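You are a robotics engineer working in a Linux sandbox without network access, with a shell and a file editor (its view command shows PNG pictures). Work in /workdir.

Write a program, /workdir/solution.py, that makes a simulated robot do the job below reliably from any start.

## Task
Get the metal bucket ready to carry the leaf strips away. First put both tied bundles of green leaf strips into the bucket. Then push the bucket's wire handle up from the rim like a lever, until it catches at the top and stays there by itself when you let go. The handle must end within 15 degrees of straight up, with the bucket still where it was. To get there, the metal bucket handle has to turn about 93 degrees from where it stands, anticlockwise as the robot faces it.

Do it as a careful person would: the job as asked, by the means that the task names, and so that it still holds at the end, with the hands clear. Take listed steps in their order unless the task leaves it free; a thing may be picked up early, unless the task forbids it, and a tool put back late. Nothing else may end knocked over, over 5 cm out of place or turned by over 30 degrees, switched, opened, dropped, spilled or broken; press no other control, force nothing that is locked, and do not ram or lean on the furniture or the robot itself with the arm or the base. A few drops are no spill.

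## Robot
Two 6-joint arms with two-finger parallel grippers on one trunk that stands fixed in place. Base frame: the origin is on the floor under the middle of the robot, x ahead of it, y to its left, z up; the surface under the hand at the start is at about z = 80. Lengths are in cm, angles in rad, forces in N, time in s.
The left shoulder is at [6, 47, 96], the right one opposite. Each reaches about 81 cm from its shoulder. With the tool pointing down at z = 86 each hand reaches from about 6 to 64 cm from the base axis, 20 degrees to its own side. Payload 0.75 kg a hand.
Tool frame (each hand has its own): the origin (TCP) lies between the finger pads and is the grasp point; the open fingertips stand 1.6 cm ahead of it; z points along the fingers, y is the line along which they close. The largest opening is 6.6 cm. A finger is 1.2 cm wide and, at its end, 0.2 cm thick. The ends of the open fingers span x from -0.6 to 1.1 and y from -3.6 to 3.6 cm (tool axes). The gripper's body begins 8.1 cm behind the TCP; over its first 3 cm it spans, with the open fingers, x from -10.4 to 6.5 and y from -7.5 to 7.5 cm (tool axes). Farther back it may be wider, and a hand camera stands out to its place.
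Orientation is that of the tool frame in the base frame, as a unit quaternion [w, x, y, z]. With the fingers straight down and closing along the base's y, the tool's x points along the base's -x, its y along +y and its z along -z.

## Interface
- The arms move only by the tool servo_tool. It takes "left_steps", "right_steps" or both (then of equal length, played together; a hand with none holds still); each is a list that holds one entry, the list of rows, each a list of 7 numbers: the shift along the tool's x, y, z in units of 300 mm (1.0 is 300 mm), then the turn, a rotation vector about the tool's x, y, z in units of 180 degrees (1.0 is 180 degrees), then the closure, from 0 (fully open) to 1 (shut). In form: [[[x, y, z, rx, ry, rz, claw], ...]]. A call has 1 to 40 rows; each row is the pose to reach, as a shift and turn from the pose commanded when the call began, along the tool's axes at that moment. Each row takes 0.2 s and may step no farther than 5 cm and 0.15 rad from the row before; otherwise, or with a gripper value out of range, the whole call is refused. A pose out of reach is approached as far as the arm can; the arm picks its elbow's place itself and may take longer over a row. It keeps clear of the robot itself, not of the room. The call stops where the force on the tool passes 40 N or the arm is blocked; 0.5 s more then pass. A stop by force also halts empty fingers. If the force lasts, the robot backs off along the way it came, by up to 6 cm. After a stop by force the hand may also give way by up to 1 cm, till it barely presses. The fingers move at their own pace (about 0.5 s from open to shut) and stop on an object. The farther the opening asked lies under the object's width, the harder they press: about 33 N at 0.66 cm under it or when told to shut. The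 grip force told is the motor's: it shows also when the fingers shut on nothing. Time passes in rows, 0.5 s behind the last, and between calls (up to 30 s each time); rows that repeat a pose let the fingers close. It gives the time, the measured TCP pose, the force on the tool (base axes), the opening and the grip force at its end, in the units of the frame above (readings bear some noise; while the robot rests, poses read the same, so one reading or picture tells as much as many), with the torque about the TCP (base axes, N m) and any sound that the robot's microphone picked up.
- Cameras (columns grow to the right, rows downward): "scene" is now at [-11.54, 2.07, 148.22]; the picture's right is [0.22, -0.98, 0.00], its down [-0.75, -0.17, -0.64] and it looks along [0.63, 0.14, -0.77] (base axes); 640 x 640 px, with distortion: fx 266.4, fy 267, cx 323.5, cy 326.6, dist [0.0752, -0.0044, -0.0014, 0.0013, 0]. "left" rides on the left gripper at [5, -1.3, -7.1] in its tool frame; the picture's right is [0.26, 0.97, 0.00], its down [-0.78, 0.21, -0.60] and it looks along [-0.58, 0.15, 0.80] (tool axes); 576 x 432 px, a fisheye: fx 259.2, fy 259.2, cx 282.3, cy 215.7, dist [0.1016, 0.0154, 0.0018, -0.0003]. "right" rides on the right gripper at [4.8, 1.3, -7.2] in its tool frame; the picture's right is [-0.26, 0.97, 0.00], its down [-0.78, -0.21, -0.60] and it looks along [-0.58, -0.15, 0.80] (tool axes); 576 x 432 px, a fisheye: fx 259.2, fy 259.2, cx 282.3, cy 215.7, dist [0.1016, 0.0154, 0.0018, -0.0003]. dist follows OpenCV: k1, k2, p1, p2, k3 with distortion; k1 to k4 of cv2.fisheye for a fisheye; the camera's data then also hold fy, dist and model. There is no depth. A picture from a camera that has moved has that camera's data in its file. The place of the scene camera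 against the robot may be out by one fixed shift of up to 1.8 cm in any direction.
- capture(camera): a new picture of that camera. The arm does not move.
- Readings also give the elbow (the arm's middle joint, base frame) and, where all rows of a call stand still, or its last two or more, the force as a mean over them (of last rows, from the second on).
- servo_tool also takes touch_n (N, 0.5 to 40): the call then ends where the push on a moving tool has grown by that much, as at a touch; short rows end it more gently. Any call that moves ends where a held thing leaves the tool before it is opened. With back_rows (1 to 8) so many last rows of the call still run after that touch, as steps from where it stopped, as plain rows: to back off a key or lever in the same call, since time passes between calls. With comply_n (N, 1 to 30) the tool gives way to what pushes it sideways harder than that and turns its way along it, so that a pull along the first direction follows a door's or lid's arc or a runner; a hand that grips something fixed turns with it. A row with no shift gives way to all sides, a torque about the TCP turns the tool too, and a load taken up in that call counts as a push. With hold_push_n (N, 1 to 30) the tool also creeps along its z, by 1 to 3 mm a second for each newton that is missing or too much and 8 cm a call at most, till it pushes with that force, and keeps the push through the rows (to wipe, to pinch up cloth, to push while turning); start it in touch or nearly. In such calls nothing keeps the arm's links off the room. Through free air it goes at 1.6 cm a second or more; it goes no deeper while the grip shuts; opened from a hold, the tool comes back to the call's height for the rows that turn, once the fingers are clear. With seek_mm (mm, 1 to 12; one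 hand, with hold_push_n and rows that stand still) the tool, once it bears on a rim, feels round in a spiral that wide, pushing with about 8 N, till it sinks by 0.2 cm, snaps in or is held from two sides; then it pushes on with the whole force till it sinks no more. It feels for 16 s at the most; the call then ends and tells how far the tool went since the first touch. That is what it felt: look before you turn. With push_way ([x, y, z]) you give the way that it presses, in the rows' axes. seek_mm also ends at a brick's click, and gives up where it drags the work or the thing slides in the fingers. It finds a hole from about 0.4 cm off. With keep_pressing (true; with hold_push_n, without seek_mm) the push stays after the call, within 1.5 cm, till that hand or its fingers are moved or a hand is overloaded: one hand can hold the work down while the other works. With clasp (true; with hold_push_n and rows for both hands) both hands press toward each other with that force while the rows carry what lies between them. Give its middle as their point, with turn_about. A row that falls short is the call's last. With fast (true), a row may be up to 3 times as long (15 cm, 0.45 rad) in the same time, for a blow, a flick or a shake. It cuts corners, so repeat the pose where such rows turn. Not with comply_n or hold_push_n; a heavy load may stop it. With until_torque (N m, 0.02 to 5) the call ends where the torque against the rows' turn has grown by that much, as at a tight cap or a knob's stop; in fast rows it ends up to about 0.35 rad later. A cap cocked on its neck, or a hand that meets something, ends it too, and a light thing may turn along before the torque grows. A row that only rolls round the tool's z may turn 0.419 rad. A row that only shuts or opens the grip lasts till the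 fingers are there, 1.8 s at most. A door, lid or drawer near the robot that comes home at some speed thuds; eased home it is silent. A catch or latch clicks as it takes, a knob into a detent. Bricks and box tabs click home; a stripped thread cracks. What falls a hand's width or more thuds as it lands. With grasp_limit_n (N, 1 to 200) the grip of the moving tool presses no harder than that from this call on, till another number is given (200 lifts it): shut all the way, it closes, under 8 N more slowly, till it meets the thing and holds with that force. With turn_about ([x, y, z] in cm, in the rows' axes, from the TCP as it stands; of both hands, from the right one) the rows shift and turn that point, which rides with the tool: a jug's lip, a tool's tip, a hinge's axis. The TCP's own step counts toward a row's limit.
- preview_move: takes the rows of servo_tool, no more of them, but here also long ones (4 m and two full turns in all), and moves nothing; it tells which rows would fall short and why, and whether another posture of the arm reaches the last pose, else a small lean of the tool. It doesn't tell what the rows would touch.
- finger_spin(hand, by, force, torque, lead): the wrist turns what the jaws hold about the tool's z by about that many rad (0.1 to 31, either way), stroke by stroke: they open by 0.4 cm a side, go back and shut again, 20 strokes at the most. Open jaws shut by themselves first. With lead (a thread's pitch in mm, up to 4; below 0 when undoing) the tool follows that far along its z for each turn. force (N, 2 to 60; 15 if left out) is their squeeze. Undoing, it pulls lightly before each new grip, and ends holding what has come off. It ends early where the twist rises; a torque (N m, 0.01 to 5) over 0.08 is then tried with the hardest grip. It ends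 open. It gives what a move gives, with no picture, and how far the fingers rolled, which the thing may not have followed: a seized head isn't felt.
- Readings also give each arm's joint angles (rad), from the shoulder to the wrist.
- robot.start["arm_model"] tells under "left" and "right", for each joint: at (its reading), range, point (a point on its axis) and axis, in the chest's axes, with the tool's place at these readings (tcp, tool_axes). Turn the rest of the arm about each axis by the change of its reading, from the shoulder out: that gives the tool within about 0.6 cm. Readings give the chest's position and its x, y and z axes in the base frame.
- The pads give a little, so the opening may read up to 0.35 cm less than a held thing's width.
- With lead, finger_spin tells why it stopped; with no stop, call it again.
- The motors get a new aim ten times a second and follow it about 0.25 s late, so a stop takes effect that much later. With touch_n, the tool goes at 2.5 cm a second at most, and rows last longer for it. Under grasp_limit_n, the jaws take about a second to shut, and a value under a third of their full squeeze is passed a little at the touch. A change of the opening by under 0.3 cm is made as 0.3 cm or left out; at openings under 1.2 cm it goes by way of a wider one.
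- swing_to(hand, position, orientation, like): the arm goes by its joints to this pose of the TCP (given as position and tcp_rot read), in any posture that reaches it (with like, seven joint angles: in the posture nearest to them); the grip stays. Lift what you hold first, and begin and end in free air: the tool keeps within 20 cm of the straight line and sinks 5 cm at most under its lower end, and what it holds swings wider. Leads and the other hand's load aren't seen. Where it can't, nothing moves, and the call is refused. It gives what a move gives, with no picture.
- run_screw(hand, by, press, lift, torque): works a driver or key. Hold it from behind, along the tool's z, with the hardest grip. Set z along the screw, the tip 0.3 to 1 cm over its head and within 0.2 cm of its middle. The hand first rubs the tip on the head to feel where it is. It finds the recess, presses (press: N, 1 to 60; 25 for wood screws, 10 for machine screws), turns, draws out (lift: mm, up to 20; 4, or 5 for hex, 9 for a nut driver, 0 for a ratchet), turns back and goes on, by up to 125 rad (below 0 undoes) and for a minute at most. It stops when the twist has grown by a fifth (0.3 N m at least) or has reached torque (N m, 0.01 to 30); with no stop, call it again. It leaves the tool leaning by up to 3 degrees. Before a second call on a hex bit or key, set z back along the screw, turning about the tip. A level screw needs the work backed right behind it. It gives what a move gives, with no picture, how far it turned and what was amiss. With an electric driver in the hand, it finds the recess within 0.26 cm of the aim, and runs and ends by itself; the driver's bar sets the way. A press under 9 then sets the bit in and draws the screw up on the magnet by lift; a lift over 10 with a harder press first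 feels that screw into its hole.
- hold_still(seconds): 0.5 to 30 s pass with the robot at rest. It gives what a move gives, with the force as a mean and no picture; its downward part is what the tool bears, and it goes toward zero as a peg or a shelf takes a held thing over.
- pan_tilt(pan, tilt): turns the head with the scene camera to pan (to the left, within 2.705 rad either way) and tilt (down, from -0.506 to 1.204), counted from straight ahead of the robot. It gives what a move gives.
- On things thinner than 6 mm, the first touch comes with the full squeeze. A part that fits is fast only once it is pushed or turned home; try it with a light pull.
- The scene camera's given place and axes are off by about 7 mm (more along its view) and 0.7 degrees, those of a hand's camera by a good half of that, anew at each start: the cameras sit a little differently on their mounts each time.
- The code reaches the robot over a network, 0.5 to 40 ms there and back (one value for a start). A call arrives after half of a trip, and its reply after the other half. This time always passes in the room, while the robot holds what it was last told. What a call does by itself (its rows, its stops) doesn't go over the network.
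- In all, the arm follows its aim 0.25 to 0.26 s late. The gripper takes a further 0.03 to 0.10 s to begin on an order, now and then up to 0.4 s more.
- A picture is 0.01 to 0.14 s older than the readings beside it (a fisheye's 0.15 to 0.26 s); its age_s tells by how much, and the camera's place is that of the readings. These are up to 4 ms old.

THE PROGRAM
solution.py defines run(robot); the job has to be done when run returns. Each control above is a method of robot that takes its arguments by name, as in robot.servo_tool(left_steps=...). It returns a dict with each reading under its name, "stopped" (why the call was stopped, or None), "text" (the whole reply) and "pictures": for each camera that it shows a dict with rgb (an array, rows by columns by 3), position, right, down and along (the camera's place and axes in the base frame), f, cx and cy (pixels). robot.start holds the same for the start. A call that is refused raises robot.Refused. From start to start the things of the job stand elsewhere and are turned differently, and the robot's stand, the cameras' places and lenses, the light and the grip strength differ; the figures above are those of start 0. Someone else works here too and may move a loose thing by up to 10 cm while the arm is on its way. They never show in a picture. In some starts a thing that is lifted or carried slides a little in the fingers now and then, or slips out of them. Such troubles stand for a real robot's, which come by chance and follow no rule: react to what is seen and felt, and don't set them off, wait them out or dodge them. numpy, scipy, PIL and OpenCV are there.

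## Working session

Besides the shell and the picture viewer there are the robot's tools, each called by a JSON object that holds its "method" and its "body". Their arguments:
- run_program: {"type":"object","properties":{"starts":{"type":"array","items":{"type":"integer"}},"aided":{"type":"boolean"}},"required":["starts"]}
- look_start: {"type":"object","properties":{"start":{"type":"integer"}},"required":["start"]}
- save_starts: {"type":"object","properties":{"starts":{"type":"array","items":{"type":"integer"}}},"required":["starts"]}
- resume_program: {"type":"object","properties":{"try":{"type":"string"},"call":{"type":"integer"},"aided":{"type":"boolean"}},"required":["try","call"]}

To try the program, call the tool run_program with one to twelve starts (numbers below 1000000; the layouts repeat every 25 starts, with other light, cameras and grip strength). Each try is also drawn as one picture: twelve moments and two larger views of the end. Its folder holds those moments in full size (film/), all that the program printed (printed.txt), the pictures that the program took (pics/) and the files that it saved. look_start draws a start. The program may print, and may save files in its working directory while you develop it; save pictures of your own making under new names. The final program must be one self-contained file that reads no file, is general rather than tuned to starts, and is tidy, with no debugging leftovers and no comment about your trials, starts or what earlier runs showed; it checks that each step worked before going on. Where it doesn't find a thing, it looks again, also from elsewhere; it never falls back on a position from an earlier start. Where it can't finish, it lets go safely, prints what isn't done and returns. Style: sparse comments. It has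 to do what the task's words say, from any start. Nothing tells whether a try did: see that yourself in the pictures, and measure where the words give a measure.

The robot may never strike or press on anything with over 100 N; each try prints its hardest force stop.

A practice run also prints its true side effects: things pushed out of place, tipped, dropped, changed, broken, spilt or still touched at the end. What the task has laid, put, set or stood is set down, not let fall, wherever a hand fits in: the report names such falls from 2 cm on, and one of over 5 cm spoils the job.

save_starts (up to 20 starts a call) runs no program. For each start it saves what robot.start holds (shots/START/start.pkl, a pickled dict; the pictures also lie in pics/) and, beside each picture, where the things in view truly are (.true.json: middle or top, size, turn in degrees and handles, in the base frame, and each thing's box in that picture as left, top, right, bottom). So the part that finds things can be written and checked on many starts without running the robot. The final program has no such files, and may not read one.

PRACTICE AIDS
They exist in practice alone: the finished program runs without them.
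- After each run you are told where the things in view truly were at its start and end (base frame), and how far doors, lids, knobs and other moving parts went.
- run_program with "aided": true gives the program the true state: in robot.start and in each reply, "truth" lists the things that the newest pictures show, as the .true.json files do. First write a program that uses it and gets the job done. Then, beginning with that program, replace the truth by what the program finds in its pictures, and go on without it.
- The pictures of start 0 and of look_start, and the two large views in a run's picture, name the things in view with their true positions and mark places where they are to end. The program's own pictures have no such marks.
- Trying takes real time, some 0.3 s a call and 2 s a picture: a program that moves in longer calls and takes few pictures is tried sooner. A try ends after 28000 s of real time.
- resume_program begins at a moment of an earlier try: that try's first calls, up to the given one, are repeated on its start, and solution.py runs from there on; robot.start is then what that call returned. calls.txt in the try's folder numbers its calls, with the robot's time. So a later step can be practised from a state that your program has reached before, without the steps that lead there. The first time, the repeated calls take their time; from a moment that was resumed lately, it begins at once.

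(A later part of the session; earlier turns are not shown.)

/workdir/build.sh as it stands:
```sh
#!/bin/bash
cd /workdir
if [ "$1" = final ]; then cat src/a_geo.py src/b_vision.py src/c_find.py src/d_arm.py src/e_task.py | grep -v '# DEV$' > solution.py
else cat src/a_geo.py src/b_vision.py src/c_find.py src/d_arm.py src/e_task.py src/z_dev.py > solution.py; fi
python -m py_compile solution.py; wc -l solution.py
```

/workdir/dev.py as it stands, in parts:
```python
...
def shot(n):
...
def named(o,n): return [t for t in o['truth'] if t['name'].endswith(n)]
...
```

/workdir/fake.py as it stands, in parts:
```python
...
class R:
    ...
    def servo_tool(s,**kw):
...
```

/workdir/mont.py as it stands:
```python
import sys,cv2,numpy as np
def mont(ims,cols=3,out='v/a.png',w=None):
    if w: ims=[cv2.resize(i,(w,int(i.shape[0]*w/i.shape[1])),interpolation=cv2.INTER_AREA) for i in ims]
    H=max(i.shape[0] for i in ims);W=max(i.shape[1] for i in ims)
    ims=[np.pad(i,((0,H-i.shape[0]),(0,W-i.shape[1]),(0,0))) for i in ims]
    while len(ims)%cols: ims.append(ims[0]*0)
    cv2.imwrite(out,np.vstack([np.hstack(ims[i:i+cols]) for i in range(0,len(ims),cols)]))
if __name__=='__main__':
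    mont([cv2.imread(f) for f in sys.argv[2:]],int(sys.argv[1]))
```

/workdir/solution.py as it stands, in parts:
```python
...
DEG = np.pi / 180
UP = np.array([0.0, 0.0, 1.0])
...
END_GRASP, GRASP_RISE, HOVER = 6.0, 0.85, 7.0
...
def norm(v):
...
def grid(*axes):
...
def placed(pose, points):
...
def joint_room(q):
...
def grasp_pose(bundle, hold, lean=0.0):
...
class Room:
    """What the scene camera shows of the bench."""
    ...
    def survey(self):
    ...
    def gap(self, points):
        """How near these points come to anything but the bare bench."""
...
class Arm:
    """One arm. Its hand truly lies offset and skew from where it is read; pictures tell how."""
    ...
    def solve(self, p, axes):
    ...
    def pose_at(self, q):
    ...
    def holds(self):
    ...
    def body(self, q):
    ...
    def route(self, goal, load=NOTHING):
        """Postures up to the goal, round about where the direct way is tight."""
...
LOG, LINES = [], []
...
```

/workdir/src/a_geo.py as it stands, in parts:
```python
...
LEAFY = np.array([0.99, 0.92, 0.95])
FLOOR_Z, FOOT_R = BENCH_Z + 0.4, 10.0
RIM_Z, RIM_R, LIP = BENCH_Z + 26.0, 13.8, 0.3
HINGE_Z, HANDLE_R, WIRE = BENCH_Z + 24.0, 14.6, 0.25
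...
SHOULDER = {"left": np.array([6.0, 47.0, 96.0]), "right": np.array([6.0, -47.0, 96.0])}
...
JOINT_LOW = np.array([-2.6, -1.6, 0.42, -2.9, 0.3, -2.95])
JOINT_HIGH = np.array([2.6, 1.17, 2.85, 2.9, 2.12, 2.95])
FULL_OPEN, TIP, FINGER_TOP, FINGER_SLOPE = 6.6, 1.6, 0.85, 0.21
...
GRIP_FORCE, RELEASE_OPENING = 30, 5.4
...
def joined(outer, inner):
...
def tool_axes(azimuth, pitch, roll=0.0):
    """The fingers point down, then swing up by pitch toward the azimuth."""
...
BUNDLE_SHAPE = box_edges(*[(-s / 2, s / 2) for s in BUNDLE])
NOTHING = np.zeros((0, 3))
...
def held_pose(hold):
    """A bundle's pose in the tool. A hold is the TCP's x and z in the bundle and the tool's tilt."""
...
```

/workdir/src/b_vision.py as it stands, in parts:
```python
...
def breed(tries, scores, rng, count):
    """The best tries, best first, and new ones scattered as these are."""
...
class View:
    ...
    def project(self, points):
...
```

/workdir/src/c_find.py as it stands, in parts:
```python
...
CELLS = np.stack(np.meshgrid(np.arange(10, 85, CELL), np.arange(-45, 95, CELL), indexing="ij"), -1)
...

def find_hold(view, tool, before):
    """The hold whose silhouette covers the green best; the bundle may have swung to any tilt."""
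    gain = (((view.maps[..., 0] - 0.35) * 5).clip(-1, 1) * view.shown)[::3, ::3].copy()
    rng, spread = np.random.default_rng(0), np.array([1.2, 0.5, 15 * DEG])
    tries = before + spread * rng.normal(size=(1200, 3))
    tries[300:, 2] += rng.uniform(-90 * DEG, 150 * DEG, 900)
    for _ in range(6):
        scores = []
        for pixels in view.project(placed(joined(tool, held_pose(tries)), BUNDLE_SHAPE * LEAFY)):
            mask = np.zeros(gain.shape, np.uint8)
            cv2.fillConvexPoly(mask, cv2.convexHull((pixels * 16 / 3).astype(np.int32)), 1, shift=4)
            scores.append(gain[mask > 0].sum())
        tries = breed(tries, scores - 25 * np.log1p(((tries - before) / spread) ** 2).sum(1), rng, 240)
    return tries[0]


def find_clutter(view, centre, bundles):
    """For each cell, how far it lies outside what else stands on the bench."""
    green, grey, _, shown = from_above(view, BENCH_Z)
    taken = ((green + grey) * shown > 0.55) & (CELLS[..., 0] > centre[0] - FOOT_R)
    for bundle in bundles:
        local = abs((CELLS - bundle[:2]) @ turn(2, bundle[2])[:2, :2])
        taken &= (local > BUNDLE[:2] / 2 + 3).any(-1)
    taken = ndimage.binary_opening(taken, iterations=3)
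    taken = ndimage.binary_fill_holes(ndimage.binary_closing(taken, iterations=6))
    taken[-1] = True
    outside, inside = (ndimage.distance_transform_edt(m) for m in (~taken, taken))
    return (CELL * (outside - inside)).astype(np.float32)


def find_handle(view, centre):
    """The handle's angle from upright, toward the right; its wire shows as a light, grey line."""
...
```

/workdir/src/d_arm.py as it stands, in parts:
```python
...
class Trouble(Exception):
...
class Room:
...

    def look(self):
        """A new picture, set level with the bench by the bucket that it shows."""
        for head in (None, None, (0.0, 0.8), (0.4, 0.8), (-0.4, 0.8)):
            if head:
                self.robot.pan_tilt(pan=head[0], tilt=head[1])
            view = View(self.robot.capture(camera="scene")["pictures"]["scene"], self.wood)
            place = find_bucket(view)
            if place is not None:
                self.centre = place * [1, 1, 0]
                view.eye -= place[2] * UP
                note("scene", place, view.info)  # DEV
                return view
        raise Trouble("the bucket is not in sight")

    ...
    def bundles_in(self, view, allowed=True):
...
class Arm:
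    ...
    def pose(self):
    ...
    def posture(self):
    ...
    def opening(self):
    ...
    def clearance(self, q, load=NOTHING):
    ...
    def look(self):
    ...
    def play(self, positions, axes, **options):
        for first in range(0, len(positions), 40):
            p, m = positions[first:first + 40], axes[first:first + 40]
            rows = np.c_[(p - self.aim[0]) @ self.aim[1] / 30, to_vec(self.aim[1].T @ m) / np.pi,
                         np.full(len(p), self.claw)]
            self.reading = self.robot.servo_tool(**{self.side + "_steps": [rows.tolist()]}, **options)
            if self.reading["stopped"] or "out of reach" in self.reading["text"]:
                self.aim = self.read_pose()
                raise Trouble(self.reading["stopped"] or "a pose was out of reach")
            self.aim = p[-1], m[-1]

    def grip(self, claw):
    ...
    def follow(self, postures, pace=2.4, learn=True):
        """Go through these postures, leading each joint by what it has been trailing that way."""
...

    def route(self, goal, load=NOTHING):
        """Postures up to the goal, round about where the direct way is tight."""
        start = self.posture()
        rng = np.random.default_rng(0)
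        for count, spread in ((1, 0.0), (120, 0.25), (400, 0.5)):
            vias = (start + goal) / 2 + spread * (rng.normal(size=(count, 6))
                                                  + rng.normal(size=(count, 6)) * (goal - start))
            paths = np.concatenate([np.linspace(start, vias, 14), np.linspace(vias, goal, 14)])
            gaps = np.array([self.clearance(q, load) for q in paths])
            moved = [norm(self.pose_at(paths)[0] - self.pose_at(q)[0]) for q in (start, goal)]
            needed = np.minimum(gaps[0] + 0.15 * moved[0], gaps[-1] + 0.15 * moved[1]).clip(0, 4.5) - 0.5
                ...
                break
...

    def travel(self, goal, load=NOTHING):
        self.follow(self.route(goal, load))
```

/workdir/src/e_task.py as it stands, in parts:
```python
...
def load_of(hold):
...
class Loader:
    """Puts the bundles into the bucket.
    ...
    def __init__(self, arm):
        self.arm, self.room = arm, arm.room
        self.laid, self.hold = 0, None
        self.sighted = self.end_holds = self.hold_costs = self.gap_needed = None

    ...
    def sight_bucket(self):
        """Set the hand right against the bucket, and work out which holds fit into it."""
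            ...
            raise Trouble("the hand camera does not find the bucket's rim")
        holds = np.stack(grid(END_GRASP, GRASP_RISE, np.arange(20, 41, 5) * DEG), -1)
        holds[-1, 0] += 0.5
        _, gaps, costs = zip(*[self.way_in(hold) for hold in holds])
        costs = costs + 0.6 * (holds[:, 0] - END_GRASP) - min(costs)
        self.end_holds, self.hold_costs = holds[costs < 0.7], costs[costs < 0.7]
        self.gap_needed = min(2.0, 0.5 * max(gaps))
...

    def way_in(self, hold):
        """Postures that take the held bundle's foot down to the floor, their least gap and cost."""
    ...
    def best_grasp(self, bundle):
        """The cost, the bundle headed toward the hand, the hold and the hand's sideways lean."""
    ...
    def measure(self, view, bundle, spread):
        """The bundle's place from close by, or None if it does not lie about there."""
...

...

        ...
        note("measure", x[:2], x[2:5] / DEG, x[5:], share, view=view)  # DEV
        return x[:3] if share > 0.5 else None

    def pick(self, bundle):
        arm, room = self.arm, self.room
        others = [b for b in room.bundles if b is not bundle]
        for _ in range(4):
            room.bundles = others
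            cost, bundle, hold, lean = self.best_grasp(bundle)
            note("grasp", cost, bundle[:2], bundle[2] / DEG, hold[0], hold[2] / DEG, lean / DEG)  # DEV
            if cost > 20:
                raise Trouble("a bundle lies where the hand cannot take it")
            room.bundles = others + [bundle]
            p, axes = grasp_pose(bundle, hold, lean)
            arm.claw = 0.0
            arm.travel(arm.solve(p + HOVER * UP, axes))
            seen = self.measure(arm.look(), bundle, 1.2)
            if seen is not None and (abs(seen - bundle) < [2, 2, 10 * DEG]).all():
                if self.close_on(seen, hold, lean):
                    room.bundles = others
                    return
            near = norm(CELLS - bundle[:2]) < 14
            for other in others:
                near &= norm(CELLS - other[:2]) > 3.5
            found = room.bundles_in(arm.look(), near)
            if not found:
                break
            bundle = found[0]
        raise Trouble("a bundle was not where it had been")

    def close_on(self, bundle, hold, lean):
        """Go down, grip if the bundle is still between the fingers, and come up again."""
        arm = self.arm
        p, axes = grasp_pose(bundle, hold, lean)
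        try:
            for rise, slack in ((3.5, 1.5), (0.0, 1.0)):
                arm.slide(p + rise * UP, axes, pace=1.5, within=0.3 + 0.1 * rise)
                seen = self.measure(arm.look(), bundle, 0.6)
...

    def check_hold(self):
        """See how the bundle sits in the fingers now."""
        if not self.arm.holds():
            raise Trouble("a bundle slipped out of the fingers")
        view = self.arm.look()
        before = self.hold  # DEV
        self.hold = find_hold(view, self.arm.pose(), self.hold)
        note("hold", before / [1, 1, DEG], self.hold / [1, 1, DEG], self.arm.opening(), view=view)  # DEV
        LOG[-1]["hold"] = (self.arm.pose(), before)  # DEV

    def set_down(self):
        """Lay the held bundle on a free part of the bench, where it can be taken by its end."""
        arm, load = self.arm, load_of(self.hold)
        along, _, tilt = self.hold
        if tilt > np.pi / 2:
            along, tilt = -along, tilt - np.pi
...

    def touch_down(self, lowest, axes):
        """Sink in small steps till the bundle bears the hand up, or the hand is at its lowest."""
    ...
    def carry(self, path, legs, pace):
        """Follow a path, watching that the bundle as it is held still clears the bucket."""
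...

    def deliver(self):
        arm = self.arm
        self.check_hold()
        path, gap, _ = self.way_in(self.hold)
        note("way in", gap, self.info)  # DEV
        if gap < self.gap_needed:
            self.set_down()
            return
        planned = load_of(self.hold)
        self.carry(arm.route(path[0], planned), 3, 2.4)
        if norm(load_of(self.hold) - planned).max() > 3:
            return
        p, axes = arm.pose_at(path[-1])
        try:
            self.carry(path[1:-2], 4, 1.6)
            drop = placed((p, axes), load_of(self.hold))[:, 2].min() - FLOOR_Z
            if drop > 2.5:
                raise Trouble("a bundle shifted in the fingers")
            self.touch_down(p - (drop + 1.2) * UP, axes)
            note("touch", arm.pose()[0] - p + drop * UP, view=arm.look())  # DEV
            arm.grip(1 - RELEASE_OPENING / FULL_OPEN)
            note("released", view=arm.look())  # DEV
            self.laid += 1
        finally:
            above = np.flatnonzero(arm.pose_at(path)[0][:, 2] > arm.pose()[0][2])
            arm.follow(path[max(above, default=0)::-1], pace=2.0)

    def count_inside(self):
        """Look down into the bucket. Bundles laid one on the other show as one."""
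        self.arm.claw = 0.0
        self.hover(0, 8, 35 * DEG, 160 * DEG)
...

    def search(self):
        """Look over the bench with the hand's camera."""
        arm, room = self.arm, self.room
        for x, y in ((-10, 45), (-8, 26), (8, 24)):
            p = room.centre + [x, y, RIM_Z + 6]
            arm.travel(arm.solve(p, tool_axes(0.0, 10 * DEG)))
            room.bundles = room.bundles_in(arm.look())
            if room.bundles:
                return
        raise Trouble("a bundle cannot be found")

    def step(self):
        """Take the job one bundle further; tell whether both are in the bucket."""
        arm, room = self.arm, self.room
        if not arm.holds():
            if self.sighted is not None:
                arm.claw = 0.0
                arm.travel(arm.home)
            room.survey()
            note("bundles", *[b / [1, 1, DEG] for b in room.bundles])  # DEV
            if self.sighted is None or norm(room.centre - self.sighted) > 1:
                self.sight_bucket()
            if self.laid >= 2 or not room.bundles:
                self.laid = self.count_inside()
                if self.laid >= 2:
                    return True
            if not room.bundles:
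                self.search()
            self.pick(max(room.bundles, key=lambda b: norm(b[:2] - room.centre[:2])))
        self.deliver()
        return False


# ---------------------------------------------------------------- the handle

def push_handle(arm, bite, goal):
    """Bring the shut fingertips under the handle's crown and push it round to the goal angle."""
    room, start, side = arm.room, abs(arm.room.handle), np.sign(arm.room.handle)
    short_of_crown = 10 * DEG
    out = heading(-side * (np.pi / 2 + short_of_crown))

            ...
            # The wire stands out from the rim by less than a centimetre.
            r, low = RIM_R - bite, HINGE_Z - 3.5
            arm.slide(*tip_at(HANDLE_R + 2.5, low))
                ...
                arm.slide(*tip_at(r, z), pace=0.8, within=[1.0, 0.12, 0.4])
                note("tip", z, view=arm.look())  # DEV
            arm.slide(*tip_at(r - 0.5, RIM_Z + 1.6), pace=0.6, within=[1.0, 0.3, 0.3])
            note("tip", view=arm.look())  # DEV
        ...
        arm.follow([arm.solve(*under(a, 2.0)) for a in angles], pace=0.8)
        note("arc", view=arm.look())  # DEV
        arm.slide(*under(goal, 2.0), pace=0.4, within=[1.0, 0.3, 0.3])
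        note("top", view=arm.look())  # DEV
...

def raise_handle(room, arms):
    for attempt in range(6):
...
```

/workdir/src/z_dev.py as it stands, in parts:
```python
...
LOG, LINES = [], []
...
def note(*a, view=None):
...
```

```bash
cd /workdir && python - <<'E'
s=open('src/e_task.py').read()
s=s.replace("return x[:3] if share > 0.5 else None","return x[:3] if share > 0.63 else None")
s=s.replace('''        holds = np.stack(grid(END_GRASP, GRASP_RISE, np.arange(20, 41, 5) * DEG), -1)
        holds[-1, 0] += 0.5
''','''        holds = np.stack(grid([END_GRASP, END_GRASP + 0.6], GRASP_RISE, np.arange(20, 41, 5) * DEG), -1)
''')
s=s.replace("costs = costs + 0.6 * (holds[:, 0] - END_GRASP) - min(costs)","costs = costs + 0.8 * (holds[:, 0] - END_GRASP) - min(costs)")
s=s.replace("holds[costs < 0.7], costs[costs < 0.7]","holds[costs < 1.5], costs[costs < 1.5]")
open('src/e_task.py','w').write(s)
E
./build.sh
cat > t9.py <<'E'
exec(open('solution.py').read()+open('dev.py').read())
class Fake:
    def __init__(s,n): s.start=shot(n)
    def capture(s,camera): return s.start
for n in map(int,sys.argv[1:]) if len(sys.argv)>1 else range(25):
    r=Fake(n);room=Room(r);room.survey();arm=Arm(r,room,'left');arm.offset=room.centre-np.r_[named(r.start,'bucket')[0]['centre'][:2],0]
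    L=Loader(arm);L.hover=lambda *a:0;arm.align=lambda o:True;L.sight_bucket()
    s=f'{n:2d}'
    B=sorted(room.bundles,key=lambda b:-norm(b[:2]-room.centre[:2]))
    for i,b in enumerate(B):
        L.laid=i;room.bundles=B[i+1:];c,b,h,l=L.best_grasp(b);s+=f' | {c:.1f} y{b[2]/DEG:.0f} a{h[0]} t{h[2]/DEG:.0f} l{l/DEG:.0f}'
        path,g,_=L.way_in(h);s+=f' g{g:.1f}'
        if g>L.gap_needed:
            p,ax=grasp_pose(b,h,l);q=arm.solve(p+HOVER*UP,ax);arm.posture=lambda:q;t=time.time()
            R=arm.route(path[0],load_of(h));m=placed(arm.pose_at(R),load_of(h)).mean(-2)-room.centre
            s+=f' x{m[0,0]:.0f}:{m[:,0].min():.0f}..{m[:,0].max():.0f} len{norm(np.diff(m,axis=0)).sum():.0f} {" ".join(LINES[-1].split()[3::2])} {time.time()-t:.1f}s'
    print(s)
E
python t9.py
```

```text
1092 solution.py
 0 | 0.1 y52 a6.0 t30 l0 g3.6 x-2:-2..18 len76 120.0 0.0 5.6 0.5s | 0.9 y172 a6.0 t20 l0 g3.2 x1:1..6 len77 400.0 0.0 4.51 1.8s
 1 | 1.3 y165 a6.0 t20 l10 g2.8 x4:3..17 len72 120.0 0.0 3.74 0.4s | 3.4 y7 a3.0 t15 l0 g1.6
 2 | 0.9 y210 a6.0 t20 l0 g2.8 x1:-4..3 len79 120.0 0.01 3.99 0.4s | 1.7 y7 a6.0 t20 l10 g3.2 x7:1..9 len85 400.0 0.0 4.03 1.7s
 3 | 0.1 y105 a6.0 t30 l0 g3.6 x0:0..19 len82 120.0 0.0 4.24 0.4s | 4.0 y82 a6.0 t30 l-20 g3.9 x11:-12..11 len98 400.0 0.0 3.33 1.8s
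 4 | 0.4 y210 a6.0 t30 l5 g2.6 x4:1..14 len74 120.0 0.0 4.6 0.3s | 0.3 y172 a6.0 t30 l0 g2.6 x4:-1..17 len70 120.0 0.0 4.08 0.4s
 5 | 0.5 y232 a6.0 t30 l5 g3.4 x2:2..14 len73 120.0 0.17 3.83 0.4s | 0.4 y188 a6.0 t35 l5 g4.0 x3:0..16 len120 400.0 0.0 4.19 1.7s
 6 | 1.1 y210 a6.0 t25 l-5 g2.8 x-1:-1..9 len69 120.0 0.0 5.74 0.4s | 0.2 y112 a6.0 t30 l0 g3.7 x5:0..21 len126 120.0 0.0 4.04 0.4s
 7 | 0.1 y82 a6.0 t30 l0 g3.9 x1:1..19 len81 120.0 0.0 5.73 0.4s | 0.3 y128 a6.0 t30 l5 g4.1 x5:0..31 len84 120.0 0.0 4.07 0.4s
 8 | 0.2 y105 a6.0 t30 l0 g3.2 x1:1..14 len73 120.0 0.0 5.06 0.5s | 0.4 y180 a6.0 t35 l5 g4.0 x5:-0..9 len98 400.0 0.0 4.03 1.8s
 9 | 0.3 y-38 a6.0 t30 l0 g3.2 x-5:-7..2 len65 120.0 0.0 4.37 0.4s | 1.2 y142 a6.0 t20 l-5 g2.7 x0:-1..15 len71 120.0 0.0 4.46 0.4s
10 | 0.2 y90 a6.0 t30 l0 g3.2 x1:1..18 len76 120.0 0.0 4.09 0.4s | 0.8 y180 a6.0 t30 l5 g3.7 x-1:-17..0 len77 400.0 0.49 3.12 1.8s
11 | 0.2 y90 a6.0 t30 l0 g3.4 x5:3..16 len66 120.0 0.0 4.13 0.4s | 0.3 y45 a6.0 t30 l0 g3.8 x-1:-1..26 len107 120.0 0.0 4.46 0.4s
12 | 1.1 y165 a6.0 t20 l-5 g2.0 x4:1..14 len83 120.0 0.0 6.1 0.5s | 0.5 y188 a6.0 t30 l0 g3.0 x-4:-18..-0 len91 400.0 0.0 4.32 1.7s
13 | 0.2 y90 a6.0 t30 l0 g3.2 x0:0..14 len66 120.0 0.0 4.25 0.4s | 1.2 y172 a6.0 t20 l0 g2.7 x-7:-42..-1 len93 400.0 0.0 4.86 1.8s
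14 | 2.5 y180 a0.0 t15 l0 g0.1 | 0.9 y188 a6.6 t35 l0 g1.3 x5:-0..16 len152 400.0 0.0 4.29 1.8s
15 | 1.0 y188 a6.0 t20 l0 g2.3 x-2:-2..8 len67 120.0 0.0 5.39 0.5s | 2.2 y195 a6.0 t30 l20 g3.7 x-0:-14..0 len81 400.0 0.54 2.59 1.3s
16 | 0.6 y15 a6.0 t20 l-5 g3.1 x-4:-4..15 len68 120.0 0.0 3.39 0.5s | 2.2 y202 a6.0 t20 l15 g3.4 x-4:-40..0 len98 400.0 0.0 2.51 1.8s
17 | 0.1 y112 a6.0 t30 l0 g3.9 x9:3..18 len62 120.0 0.0 4.49 0.5s | 3.0 y30 a0.0 t15 l-10 g1.4
18 | 0.2 y120 a6.0 t30 l0 g3.2 x2:2..17 len81 120.0 0.0 4.3 0.4s | 0.5 y165 a6.0 t35 l-5 g4.0 x6:-0..15 len119 400.0 0.0 3.84 1.7s
19 | 0.1 y128 a6.0 t30 l0 g3.9 x7:3..14 len71 120.0 0.0 3.54 0.5s | 0.2 y98 a6.0 t30 l5 g4.1 x-5:-5..14 len70 120.0 0.0 4.38 0.4s
20 | 0.4 y-38 a6.0 t30 l5 g3.2 x-2:-2..11 len65 120.0 0.0 5.75 0.5s | 1.2 y180 a6.0 t20 l0 g2.7 x-3:-11..-1 len62 120.0 0.0 4.49 0.4s
21 | 0.3 y128 a6.0 t35 l0 g3.7 x-3:-3..13 len65 120.0 0.0 4.66 0.5s | 1.1 y210 a6.0 t30 l10 g3.7 x-3:-20..0 len83 400.0 0.62 2.9 1.9s
22 | 0.1 y-75 a6.0 t30 l0 g3.6 x-2:-2..22 len84 120.0 0.0 6.73 0.5s | 2.9 y90 a6.0 t30 l-15 g3.9 x10:-3..10 len58 120.0 0.0 3.28 0.4s
23 | 0.1 y68 a6.0 t30 l0 g3.6 x-2:-2..19 len78 120.0 0.0 4.7 0.5s | 1.1 y188 a6.0 t20 l5 g3.2 x-5:-40..1 len95 400.0 0.0 3.24 1.9s
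24 | 0.2 y75 a6.0 t30 l0 g3.4 x-4:-4..13 len69 120.0 0.0 5.71 0.5s | 0.6 y172 a6.0 t25 l-5 g3.4 x-4:-4..10 len68 120.0 0.0 4.16 0.4s
```

```bash
cd /workdir && python - <<'E'
s=open('src/d_arm.py').read()
old=s[s.index("    def route(self"):s.index("    def travel(self")]
new='''    def place(self, q, point):
        return placed(self.pose_at(q), point[None])[..., 0, :]

    def bend(self, q, point, wanted):
        """Postures near q that bring a point of the tool to the wanted places."""
        for _ in range(4):
            now = self.place(q, point)
            slopes = (self.place(q[..., None, :] + 0.01 * np.eye(6), point) - now[..., None, :]) / 0.01
            pull = np.linalg.solve(np.swapaxes(slopes, -1, -2) @ slopes + 60 * np.eye(3),
                                   (wanted - now)[..., None])
            q = (q + (slopes @ pull)[..., 0]).clip(JOINT_LOW, JOINT_HIGH)
        return q

    def route(self, goal, load=NOTHING):
        """Postures up to the goal, in an arc that keeps a load over the bench."""
        start, middle = self.posture(), load.sum(0) / max(len(load), 1)
        ends = self.place(np.array([start, goal]), middle)
        t = np.linspace(0, 1, 26)[:, None]
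        bulges = 6.75 * t * (1 - t) * np.c_[1 - t, t]
        rng = np.random.default_rng(0)
        for count, spread in ((1, 0.0), (120, 0.7), (400, 1.2)):
            noise = spread * rng.uniform(0.3, 1.3, (count, 1, 1)) * rng.normal(size=(count, 2, 9))
            paths = self.bend(np.linspace(start, goal, 26) + bulges @ noise[..., 3:] * 0.2 * (1 + abs(goal - start)),
                              middle, np.linspace(*ends, 26) + bulges @ (noise[..., :3] + spread * UP) * [4, 8, 7])
            paths[:, 0], paths[:, -1] = start, goal
            gaps = np.array([self.clearance(q, load) for q in np.swapaxes(paths, 0, 1)]).T
            places = self.place(paths, middle)
            needed = np.minimum(gaps[0, 0] + 0.15 * norm(places - ends[0]),
                                gaps[0, -1] + 0.15 * norm(places - ends[1])).clip(0, 4.5) - 0.5
            lack = (needed - gaps).clip(0).max(1)
            stray = (abs(places[..., 0] - ends[:, 0].mean()) - np.ptp(ends[:, 0]) / 2).max(1)
            best = (norm(np.diff(paths, axis=1)).sum(1) + 0.15 * stray + 5 * lack).argmin()
            if lack[best] < 0.2:
                break
        note(self.side, "travel", count, "lack", lack[best], "gap", gaps[best].min())  # DEV
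        if lack[best] > 2 or gaps[0, -1] < 0.3:
            raise Trouble("there is no clear way for the arm")
        return paths[best, 1:]

'''
s=s.replace(old,new);open('src/d_arm.py','w').write(s)
E
./build.sh; sed -i 's/len{norm(np.diff(m,axis=0)).sum():.0f}/len{norm(np.diff(m,axis=0)).sum():.0f} j{abs(np.diff(R,axis=0)).max():.2f}/' t9.py; python t9.py | sed 's/ y[-0-9]* a[0-9.]* t[0-9]* l[-0-9]*//g'
```

```text
1111 solution.py
 0 | 0.1 g3.6 x-5:-5..3 len54 j0.07 120.0 0.0 4.36 0.4s | 0.9 g3.2 x-1:-2..1 len65 j0.22 120.0 0.0 4.1 0.4s
 1 | 1.3 g2.8 x1:1..3 len56 j0.17 120.0 0.0 3.74 0.5s | 3.4 g1.6
 2 | 0.9 g2.8 x0:0..3 len54 j0.08 120.0 0.0 4.1 0.5s | 1.7 g3.2 x5:1..5 len50 j0.14 120.0 0.04 3.96 0.5s
 3 | 0.1 g3.6 x-2:-2..3 len55 j0.10 120.0 0.0 6.32 0.5s | 4.0 g3.9 x9:0..9 len52 j0.09 120.0 0.0 3.33 0.4s
 4 | 0.4 g2.6 x2:1..2 len54 j0.07 120.0 0.0 4.19 0.5s | 0.3 g2.6 x2:-2..2 len65 j0.21 120.0 0.0 5.41 0.5s
 5 | 0.5 g3.4 x1:1..3 len56 j0.08 120.0 0.0 4.52 0.5s | 0.4 g4.0 x1:0..1 len52 j0.16 120.0 0.0 4.03 0.5s
 6 | 1.1 g2.8 x-3:-3..2 len57 j0.08 120.0 0.0 4.5 0.5s | 0.2 g3.7 x2:0..5 len56 j0.11 120.0 0.0 4.38 0.5s
 7 | 0.1 g3.9 x-1:-1..3 len55 j0.08 120.0 0.0 4.45 0.5s | 0.3 g4.1 x2:0..6 len56 j0.11 120.0 0.0 4.53 0.4s
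 8 | 0.2 g3.2 x-1:-1..2 len54 j0.09 120.0 0.0 5.06 0.5s | 0.4 g4.0 x3:-0..3 len51 j0.16 120.0 0.0 4.03 0.5s
 9 | 0.3 g3.2 x-6:-6..2 len55 j0.05 120.0 0.0 4.5 0.3s | 1.2 g2.7 x-2:-4..-1 len63 j0.29 120.0 0.0 4.61 0.3s
10 | 0.2 g3.2 x-1:-1..2 len51 j0.09 120.0 0.0 4.07 0.3s | 0.8 g3.7 x-2:-2..1 len50 j0.16 120.0 0.0 3.34 0.3s
11 | 0.2 g3.4 x4:3..4 len57 j0.08 120.0 0.0 5.26 0.3s | 0.3 g3.8 x-4:-5..1 len64 j0.07 120.0 0.0 4.25 0.3s
12 | 1.1 g2.0 x1:0..1 len53 j0.14 120.0 0.0 4.12 0.3s | 0.5 g3.0 x-5:-5..-0 len65 j0.18 120.0 0.0 5.66 0.3s
13 | 0.2 g3.2 x-2:-2..2 len56 j0.08 120.0 0.0 4.93 0.3s | 1.2 g2.7 x-5:-6..-1 len62 j0.22 120.0 0.0 4.01 0.4s
14 | 2.5 g0.1 | 0.9 g1.3 x1:-0..1 len48 j0.08 120.0 0.0 4.15 0.4s
15 | 1.0 g2.3 x-4:-4..2 len61 j0.16 120.0 0.0 7.0 0.5s | 2.2 g3.7 x-1:-1..1 len50 j0.16 120.0 0.0 2.74 0.4s
16 | 0.6 g3.1 x-7:-7..2 len56 j0.07 120.0 0.0 3.39 0.5s | 2.2 g3.4 x-2:-2..1 len51 j0.17 120.0 0.0 2.51 0.5s
17 | 0.1 g3.9 x6:3..6 len55 j0.08 120.0 0.0 4.56 0.5s | 3.0 g1.4
18 | 0.2 g3.2 x-0:-0..2 len55 j0.10 120.0 0.0 6.37 0.4s | 0.5 g4.0 x4:-0..4 len50 j0.19 120.0 0.03 3.84 0.3s
19 | 0.1 g3.9 x4:2..5 len55 j0.08 120.0 0.0 3.54 0.5s | 0.2 g4.1 x-6:-6..0 len52 j0.08 120.0 0.09 3.91 0.5s
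20 | 0.4 g3.2 x-5:-5..2 len57 j0.05 120.0 0.0 4.09 0.5s | 1.2 g2.7 x-4:-5..-1 len65 j0.21 120.0 0.0 5.87 0.5s
21 | 0.3 g3.7 x-6:-6..2 len52 j0.10 120.0 0.0 4.38 0.5s | 1.1 g3.7 x-6:-16..0 len56 j0.13 120.0 0.0 3.09 0.5s
22 | 0.1 g3.6 x-5:-5..3 len57 j0.07 120.0 0.0 4.08 0.5s | 2.9 g3.9 x10:0..10 len53 j0.08 120.0 0.0 3.28 0.5s
23 | 0.1 g3.6 x-5:-6..3 len55 j0.08 120.0 0.0 4.81 0.5s | 1.1 g3.2 x-3:-3..1 len51 j0.17 120.0 0.0 3.24 0.4s
24 | 0.2 g3.4 x-6:-6..3 len57 j0.07 120.0 0.0 4.05 0.5s | 0.6 g3.4 x-6:-6..0 len59 j0.18 120.0 0.0 4.38 0.4s
```

```bash
cd /workdir && cat > t10.py <<'E'
exec(open('solution.py').read()+open('dev.py').read())
class Fake:
    def __init__(s,n): s.start=shot(n)
    def capture(s,camera): return s.start
n=int(sys.argv[1]);k=int(sys.argv[2])
r=Fake(n);room=Room(r);room.survey();arm=Arm(r,room,'left');arm.offset=room.centre-np.r_[named(r.start,'bucket')[0]['centre'][:2],0]
B=sorted(room.bundles,key=lambda b:-norm(b[:2]-room.centre[:2]));b=B[k];room.bundles=B[k+1:];print(b,room.centre)
for end in (0,np.pi):
  for t in (20,30,35,40):
    for l in (-15,0,15):
        p,ax=grasp_pose(b+end*UP,np.array([6.6,.85,t*DEG]),l*DEG);q=np.array([arm.solve(p+r*UP,ax) for r in (0,3.5,7)]);body=arm.body(q)
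        print(int(end),t,l,q[0],q[2,3:],'room%.2f gap%.1f z%.1f'%(joint_room(q).min(),room.gap(body).min(),body[...,2].min()-80))
E
python t10.py 14 0; python - <<'E'
import pickle
d=pickle.load(open('/workdir/shots/0/start.pkl','rb'));m=d['arm_model']['left'];print(m.keys() if hasattr(m,'keys') else type(m));print([j['range'] for j in m['joints']] if 'joints' in m else m)
E
```

```text
[ 39.00  30.00   0.00] [ 41.79 -12.77   0.00]
0 20 -15 [-0.24  0.61  1.55 -0.34  1.28 -0.05] [-0.33  1.45 -0.10] room0.56 gap1.1 z6.5
0 20 0 [-0.34  0.64  1.47 -0.12  1.36 -0.30] [-0.11  1.53 -0.32] room0.53 gap1.6 z7.4
0 20 15 [-0.44  0.71  1.36  0.08  1.49 -0.51] [ 0.08  1.66 -0.49] room0.46 gap1.2 z6.5
0 30 -15 [-0.23  0.73  1.38 -0.34  1.51 -0.06] [-0.34  1.66 -0.11] room0.44 gap0.0 z4.4
0 30 0 [-0.32  0.76  1.30 -0.16  1.58 -0.28] [-0.16  1.74 -0.31] room0.38 gap0.0 z5.1
0 30 15 [-0.41  0.83  1.20  0.01  1.70 -0.48] [ 0.01  1.86 -0.48] room0.26 gap0.0 z4.4
0 35 -15 [-0.23  0.79  1.30 -0.34  1.62 -0.06] [-0.35  1.77 -0.12] room0.35 gap0.0 z3.2
0 35 0 [-0.31  0.82  1.22 -0.18  1.69 -0.28] [-0.18  1.84 -0.31] room0.28 gap0.0 z3.9
0 35 15 [-0.39  0.89  1.11 -0.02  1.80 -0.47] [-0.02  1.96 -0.47] room0.16 gap0.0 z3.2
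0 40 -15 [-0.23  0.86  1.21 -0.35  1.73 -0.07] [-0.36  1.87 -0.13] room0.25 gap0.0 z2.0
0 40 0 [-0.30  0.89  1.13 -0.20  1.80 -0.28] [-0.21  1.95 -0.31] room0.17 gap0.0 z2.7
0 40 15 [-0.38  0.95  1.02 -0.05  1.91 -0.47] [-0.06  2.06 -0.48] room0.06 gap0.0 z2.0
3 20 -15 [-0.85  0.17  2.35  0.70  0.70  1.78] [ 0.55  0.92  1.99] room0.40 gap3.0 z6.5
3 20 0 [-0.71  0.06  2.48  0.61  0.40  1.89] [ 0.37  0.67  2.16] room0.10 gap3.7 z7.4
3 20 15 [-0.54  0.01  2.59 -0.30  0.12  2.85] [-0.08  0.44  2.62] room-0.18 gap3.0 z6.5
3 30 -15 [-0.93  0.16  2.44  1.03  0.68  1.41] [ 0.79  0.85  1.74] room0.38 gap0.8 z4.4
3 30 0 [-0.80  0.06  2.57  1.24  0.39  1.19] [ 0.72  0.58  1.77] room0.09 gap1.3 z5.1
3 30 15 [-0.64  0.02  2.68  2.38  0.17  0.08] [ 0.46  0.27  2.03] room-0.17 gap0.8 z4.4
3 35 -15 [-0.97  0.18  2.48  1.19  0.69  1.22] [ 0.92  0.84  1.59] room0.37 gap0.5 z3.2
3 35 0 [-0.85  0.08  2.61  1.52  0.45  0.87] [ 0.94  0.57  1.53] room0.15 gap0.5 z3.9
3 35 15 [-0.69  0.04  2.72  2.43  0.32 -0.03] [ 0.98  0.25  1.46] room-0.09 gap0.5 z3.2
3 40 -15 [-1.01  0.20  2.52  1.35  0.73  1.03] [ 1.06  0.84  1.44] room0.33 gap0.0 z2.0
3 40 0 [-0.90  0.11  2.64  1.72  0.54  0.63] [ 1.15  0.59  1.29] room0.21 gap0.2 z2.7
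3 40 15 [-0.76  0.08  2.75  2.43  0.47 -0.09] [ 1.47  0.30  0.94] room0.00 gap0.0 z2.0
dict_keys(['at', 'range', 'point', 'axis', 'slides', 'tcp', 'tool_axes'])
{'at': [-0.00209, -0.3365, 0.0, 1.58755, 0.0, 1.90031, -0.00332], 'range': [[-3.05433, 3.05433], [-1.81514, 1.22173], [0.0, 0.0], [0.03491, 3.10669], [-3.05433, 3.05433], [-1.8326, 2.19911], [-3.05433, 3.05433]], 'point': [[6.0, 47.0, -4.81], [6.0, 47.0, 0.0], [6.0, 47.0, 0.0], [1.72, 46.99, 30.28], [20.7, 47.03, 36.57], [30.2, 47.05, 39.71], [30.09, 47.05, 29.24]], 'axis': [[0.0, 0.0, -1.0], [-0.002, 1.0, 0.0], [0.0, 0.0, 0.0], [-0.002, 1.0, 0.0], [-0.9493, -0.0019, -0.3143], [-0.002, 1.0, 0.0], [0.0098, 0.0001, 1.0]], 'slides': [False, False, False, False, False, False, False], 'tcp': [30.01, 47.05, 19.74], 'tool_axes': [[-1.0, 0.0004, 0.009], [0.0004, 1.0, -0.0001], [-0.009, -0.0001, -1.0]]}
```

```bash
cd /workdir && python - <<'E'
s=open('src/e_task.py').read()
def rep(a,b):
    global s
    assert s.count(a)==1,(s.count(a),a);s=s.replace(a,b)
def between(a,b,new):
    global s
    i=s.index(a);j=s.index(b,i) if b else len(s);s=s[:i]+new+s[j:]
rep("self.laid, self.hold = 0, None","self.laid = self.slipped_in = self.misses = 0\n        self.hold = None")
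between("    def pick(self","    def close_on",'''    def pick(self, bundle):
        """Take a bundle up, following it if it has been moved."""
        arm, room = self.arm, self.room
        others = [b for b in room.bundles if b is not bundle]
        for _ in range(5):
            room.bundles = others
            cost, bundle, hold, lean = self.best_grasp(bundle)
            note("grasp", cost, bundle[:2], bundle[2] / DEG, hold[0], hold[2] / DEG, lean / DEG)  # DEV
            if cost > 20:
                raise Trouble("a bundle lies where the hand cannot take it")
            room.bundles = others + [bundle]
            p, axes = grasp_pose(bundle, hold, lean)
            arm.claw = 0.0
            arm.travel(arm.solve(p + HOVER * UP, axes))
            room.bundles = others
            seen = self.measure(arm.look(), bundle, 1.2)
            if seen is not None and (abs(seen - bundle) > [2, 2, 10 * DEG]).any():
                bundle = seen
            elif seen is not None and self.close_on(seen, hold, lean):
                return
            else:
                bundle = self.find_again(bundle)
        raise Trouble("a bundle could not be gripped")

    def find_again(self, bundle):
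        near = norm(CELLS - bundle[:2]) < 14
        for other in self.room.bundles:
            near &= norm(CELLS - other[:2]) > 3.5
        found = self.room.bundles_in(self.arm.look(), near)
        if not found:
            raise Trouble("a bundle was not where it had been")
        return found[0]

''')
between("    def check_hold","    def set_down",'''    def check_hold(self):
        """See how the bundle sits in the fingers now."""
        arm = self.arm
        tcp = arm.pose()[0]
        over_bucket = norm((tcp - self.room.centre)[:2]) < RIM_R
        if not arm.holds():
            self.slipped_in += over_bucket
            raise Trouble("a bundle slipped out of the fingers")
        view = arm.look()
        before = self.hold  # DEV
        self.hold = find_hold(view, arm.pose(), self.hold, self.laid and over_bucket and tcp[2] < RIM_Z + 8)
        note("hold", before / [1, 1, DEG], self.hold / [1, 1, DEG], self.arm.opening(), view=view)  # DEV
        LOG[-1]["hold"] = (self.arm.pose(), before)  # DEV

''')
between("    def deliver","    def count_inside",'''    def deliver(self):
        """Bring the held bundle into the bucket; leave off where the way has to be planned anew."""
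        arm, room = self.arm, self.room
        self.check_hold()
        path, gap, _ = self.way_in(self.hold)
        note("way in", gap, self.info)  # DEV
        if gap < self.gap_needed:
            self.set_down()
            return
        planned, centre = load_of(self.hold), room.centre
        legs = 1 + int(norm(arm.pose_at(path[0])[0] - arm.pose()[0]) / 20)
        self.carry(arm.route(path[0], planned), legs, 2.4)
        room.look()
        if norm(load_of(self.hold) - planned).max() > 3 or norm(room.centre - centre) > 0.5:
            return
        p, axes = arm.pose_at(path[-1])
        try:
            self.carry(path[1:-2], 3, 1.6)
            drop = placed((p, axes), load_of(self.hold))[:, 2].min() - FLOOR_Z
            if drop > gap:
                raise Trouble("a bundle shifted in the fingers")
            self.touch_down(p - (drop + np.clip(gap - drop - 0.7, 0.3, 1.2)) * UP, axes)
            note("touch", arm.pose()[0] - p + drop * UP, view=arm.look())  # DEV
            arm.grip(1 - RELEASE_OPENING / FULL_OPEN)
            self.laid += 1
        finally:
            above = np.flatnonzero(arm.pose_at(path)[0][:, 2] > arm.pose()[0][2])
            arm.follow(path[max(above, default=0)::-1], pace=2.0)

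''')
between("    def search","# ---------------------------------------------------------------- the handle",'''    def search(self):
        """Look over the bench with the hand's camera."""
        arm, room = self.arm, self.room
        for x, y in ((8, 24), (-8, 26), (-8, 45)):
            arm.travel(arm.solve(room.centre + [x, y, RIM_Z + 6], tool_axes(0.0, 10 * DEG)))
            room.bundles = room.bundles_in(arm.look())
            if room.bundles:
                return True
        return False

    def step(self):
        """Take the job one bundle further; tell whether both are in the bucket."""
        arm, room = self.arm, self.room
        if not arm.holds():
            arm.park()
            room.survey()
            note("bundles", *[b / [1, 1, DEG] for b in room.bundles])  # DEV
            if self.sighted is None or norm(room.centre - self.sighted) > 1.5:
                self.sight_bucket()
            if self.laid >= 2 or not room.bundles:
                self.laid = self.count_inside()
                if self.laid >= 2:
                    return True
            if not room.bundles and not self.search():
                if self.laid and self.slipped_in:
                    return True
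                raise Trouble("a bundle cannot be found")
            farthest_first = sorted(room.bundles, key=lambda b: -norm(b[:2] - room.centre[:2]))
            self.misses += 1
            self.pick(farthest_first[(self.misses - 1) % len(farthest_first)])
            self.misses = 0
        self.deliver()
        return False

    def let_go(self):
        if self.arm.holds():
            self.set_down()
        self.arm.park()
        return True


''')
rep("r, low = RIM_R - bite, HINGE_Z - 3.5","r, low = RIM_R + 0.15 - bite, HINGE_Z - 3.5")
rep('''                note("tip", z, view=arm.look())  # DEV\n''','')
rep('''        note("arc", view=arm.look())  # DEV\n''','')
between("def raise_handle",None,'''class Lifter:
    """Pushes the handle up, and again if it does not stay."""

    def __init__(self, room, arms):
        self.room, self.arms, self.pushes = room, arms, 0

    def angle(self):
        for arm in self.arms.values():
            arm.park()
        for head in (None, (0.2, 0.7), (-0.2, 0.7)):
            view = self.room.look(head)
            angle = find_handle(view, self.room.centre)
            note("handle", view.info)  # DEV
            if angle is not None:
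                return angle
        raise Trouble("the handle is not in sight")

    def stands(self):
        return abs(self.angle()) < 14 * DEG

    def step(self):
        angle = self.room.handle = self.angle()
        if abs(angle) < 9 * DEG:
            return True
        retries = min(self.pushes, 3)
        self.pushes += 1
        push_handle(self.arms["right" if angle > 0 else "left"], 0.25 * retries, (2 - 2 * retries) * DEG)
        return False


def persist(step, tries):
    for _ in range(tries):
        try:
            if step():
                return True
        except Trouble as trouble:
            print("Setback:", trouble)
    return False


def run(robot):
    room = Room(robot)
    arms = {side: Arm(robot, room, side) for side in SHOULDER}
    loader, lifter = Loader(arms["left"]), Lifter(room, arms)
    if not persist(loader.step, 18):
        persist(loader.let_go, 3)
        print("Not done: the bundles are not both in the bucket, and the handle has not been raised.")
    elif persist(lifter.step, 6) or persist(lifter.stands, 2):
        print("Done: both bundles are in the bucket and its handle stands upright.")
    else:
        print("Not done: both bundles are in the bucket, but its handle does not stand upright.")
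''')
open('src/e_task.py','w').write(s)

s=open('src/d_arm.py').read()
rep('''    def look(self):
        """A new picture, set level with the bench by the bucket that it shows."""
        for head in (None, None, (0.0, 0.8), (0.4, 0.8), (-0.4, 0.8)):''','''    def look(self, first_head=None):
        """A new picture, set level with the bench by the bucket that it shows."""
        for head in (first_head, None, (0.0, 0.8), (0.4, 0.8), (-0.4, 0.8)):''')
rep('''            self.reading = self.robot.servo_tool(**{self.side + "_steps": [rows.tolist()]}, **options)
''','''            try:
                self.reading = self.robot.servo_tool(**{self.side + "_steps": [rows.tolist()]}, **options)
            except self.robot.Refused as refusal:
                raise Trouble(refusal)
''')
s=s.rstrip('\n')+'''

    def park(self):
        if norm(self.posture() - self.home) > 0.2:
            self.claw = 0.0
            self.travel(self.home)
'''
open('src/d_arm.py','w').write(s)

s=open('src/c_find.py').read()
between("def find_hold","def find_clutter",'''def find_hold(view, tool, before, green_behind):
    """The hold whose silhouette covers the green best; the bundle may have swung to any tilt."""
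    def silhouettes(holds):
        for pixels in view.project(placed(joined(tool, held_pose(holds)), BUNDLE_SHAPE * LEAFY)):
            hull = cv2.convexHull((pixels * 16 / 3).astype(np.int32))
            yield cv2.fillConvexPoly(np.zeros(gain.shape, np.uint8), hull, 1, shift=4) > 0

    gain = (((view.maps[..., 0] - 0.35) * 5).clip(-1, 1) * view.shown)[::3, ::3].copy()
    if green_behind:
        gain = np.minimum(gain, next(silhouettes(before[None])))
    rng, spread = np.random.default_rng(0), np.array([1.2, 0.5, 15 * DEG])
    tries = before + spread * rng.normal(size=(1200, 3))
    tries[300:, 2] += rng.uniform(-90 * DEG, 150 * DEG, 900)
    for _ in range(6):
        scores = [gain[mask].sum() for mask in silhouettes(tries)]
        tries = breed(tries, scores - 25 * np.log1p(((tries - before) / spread) ** 2).sum(1), rng, 240)
    return tries[0]


''')
open('src/c_find.py','w').write(s)
E
./build.sh
```

```text
1157 solution.py
```

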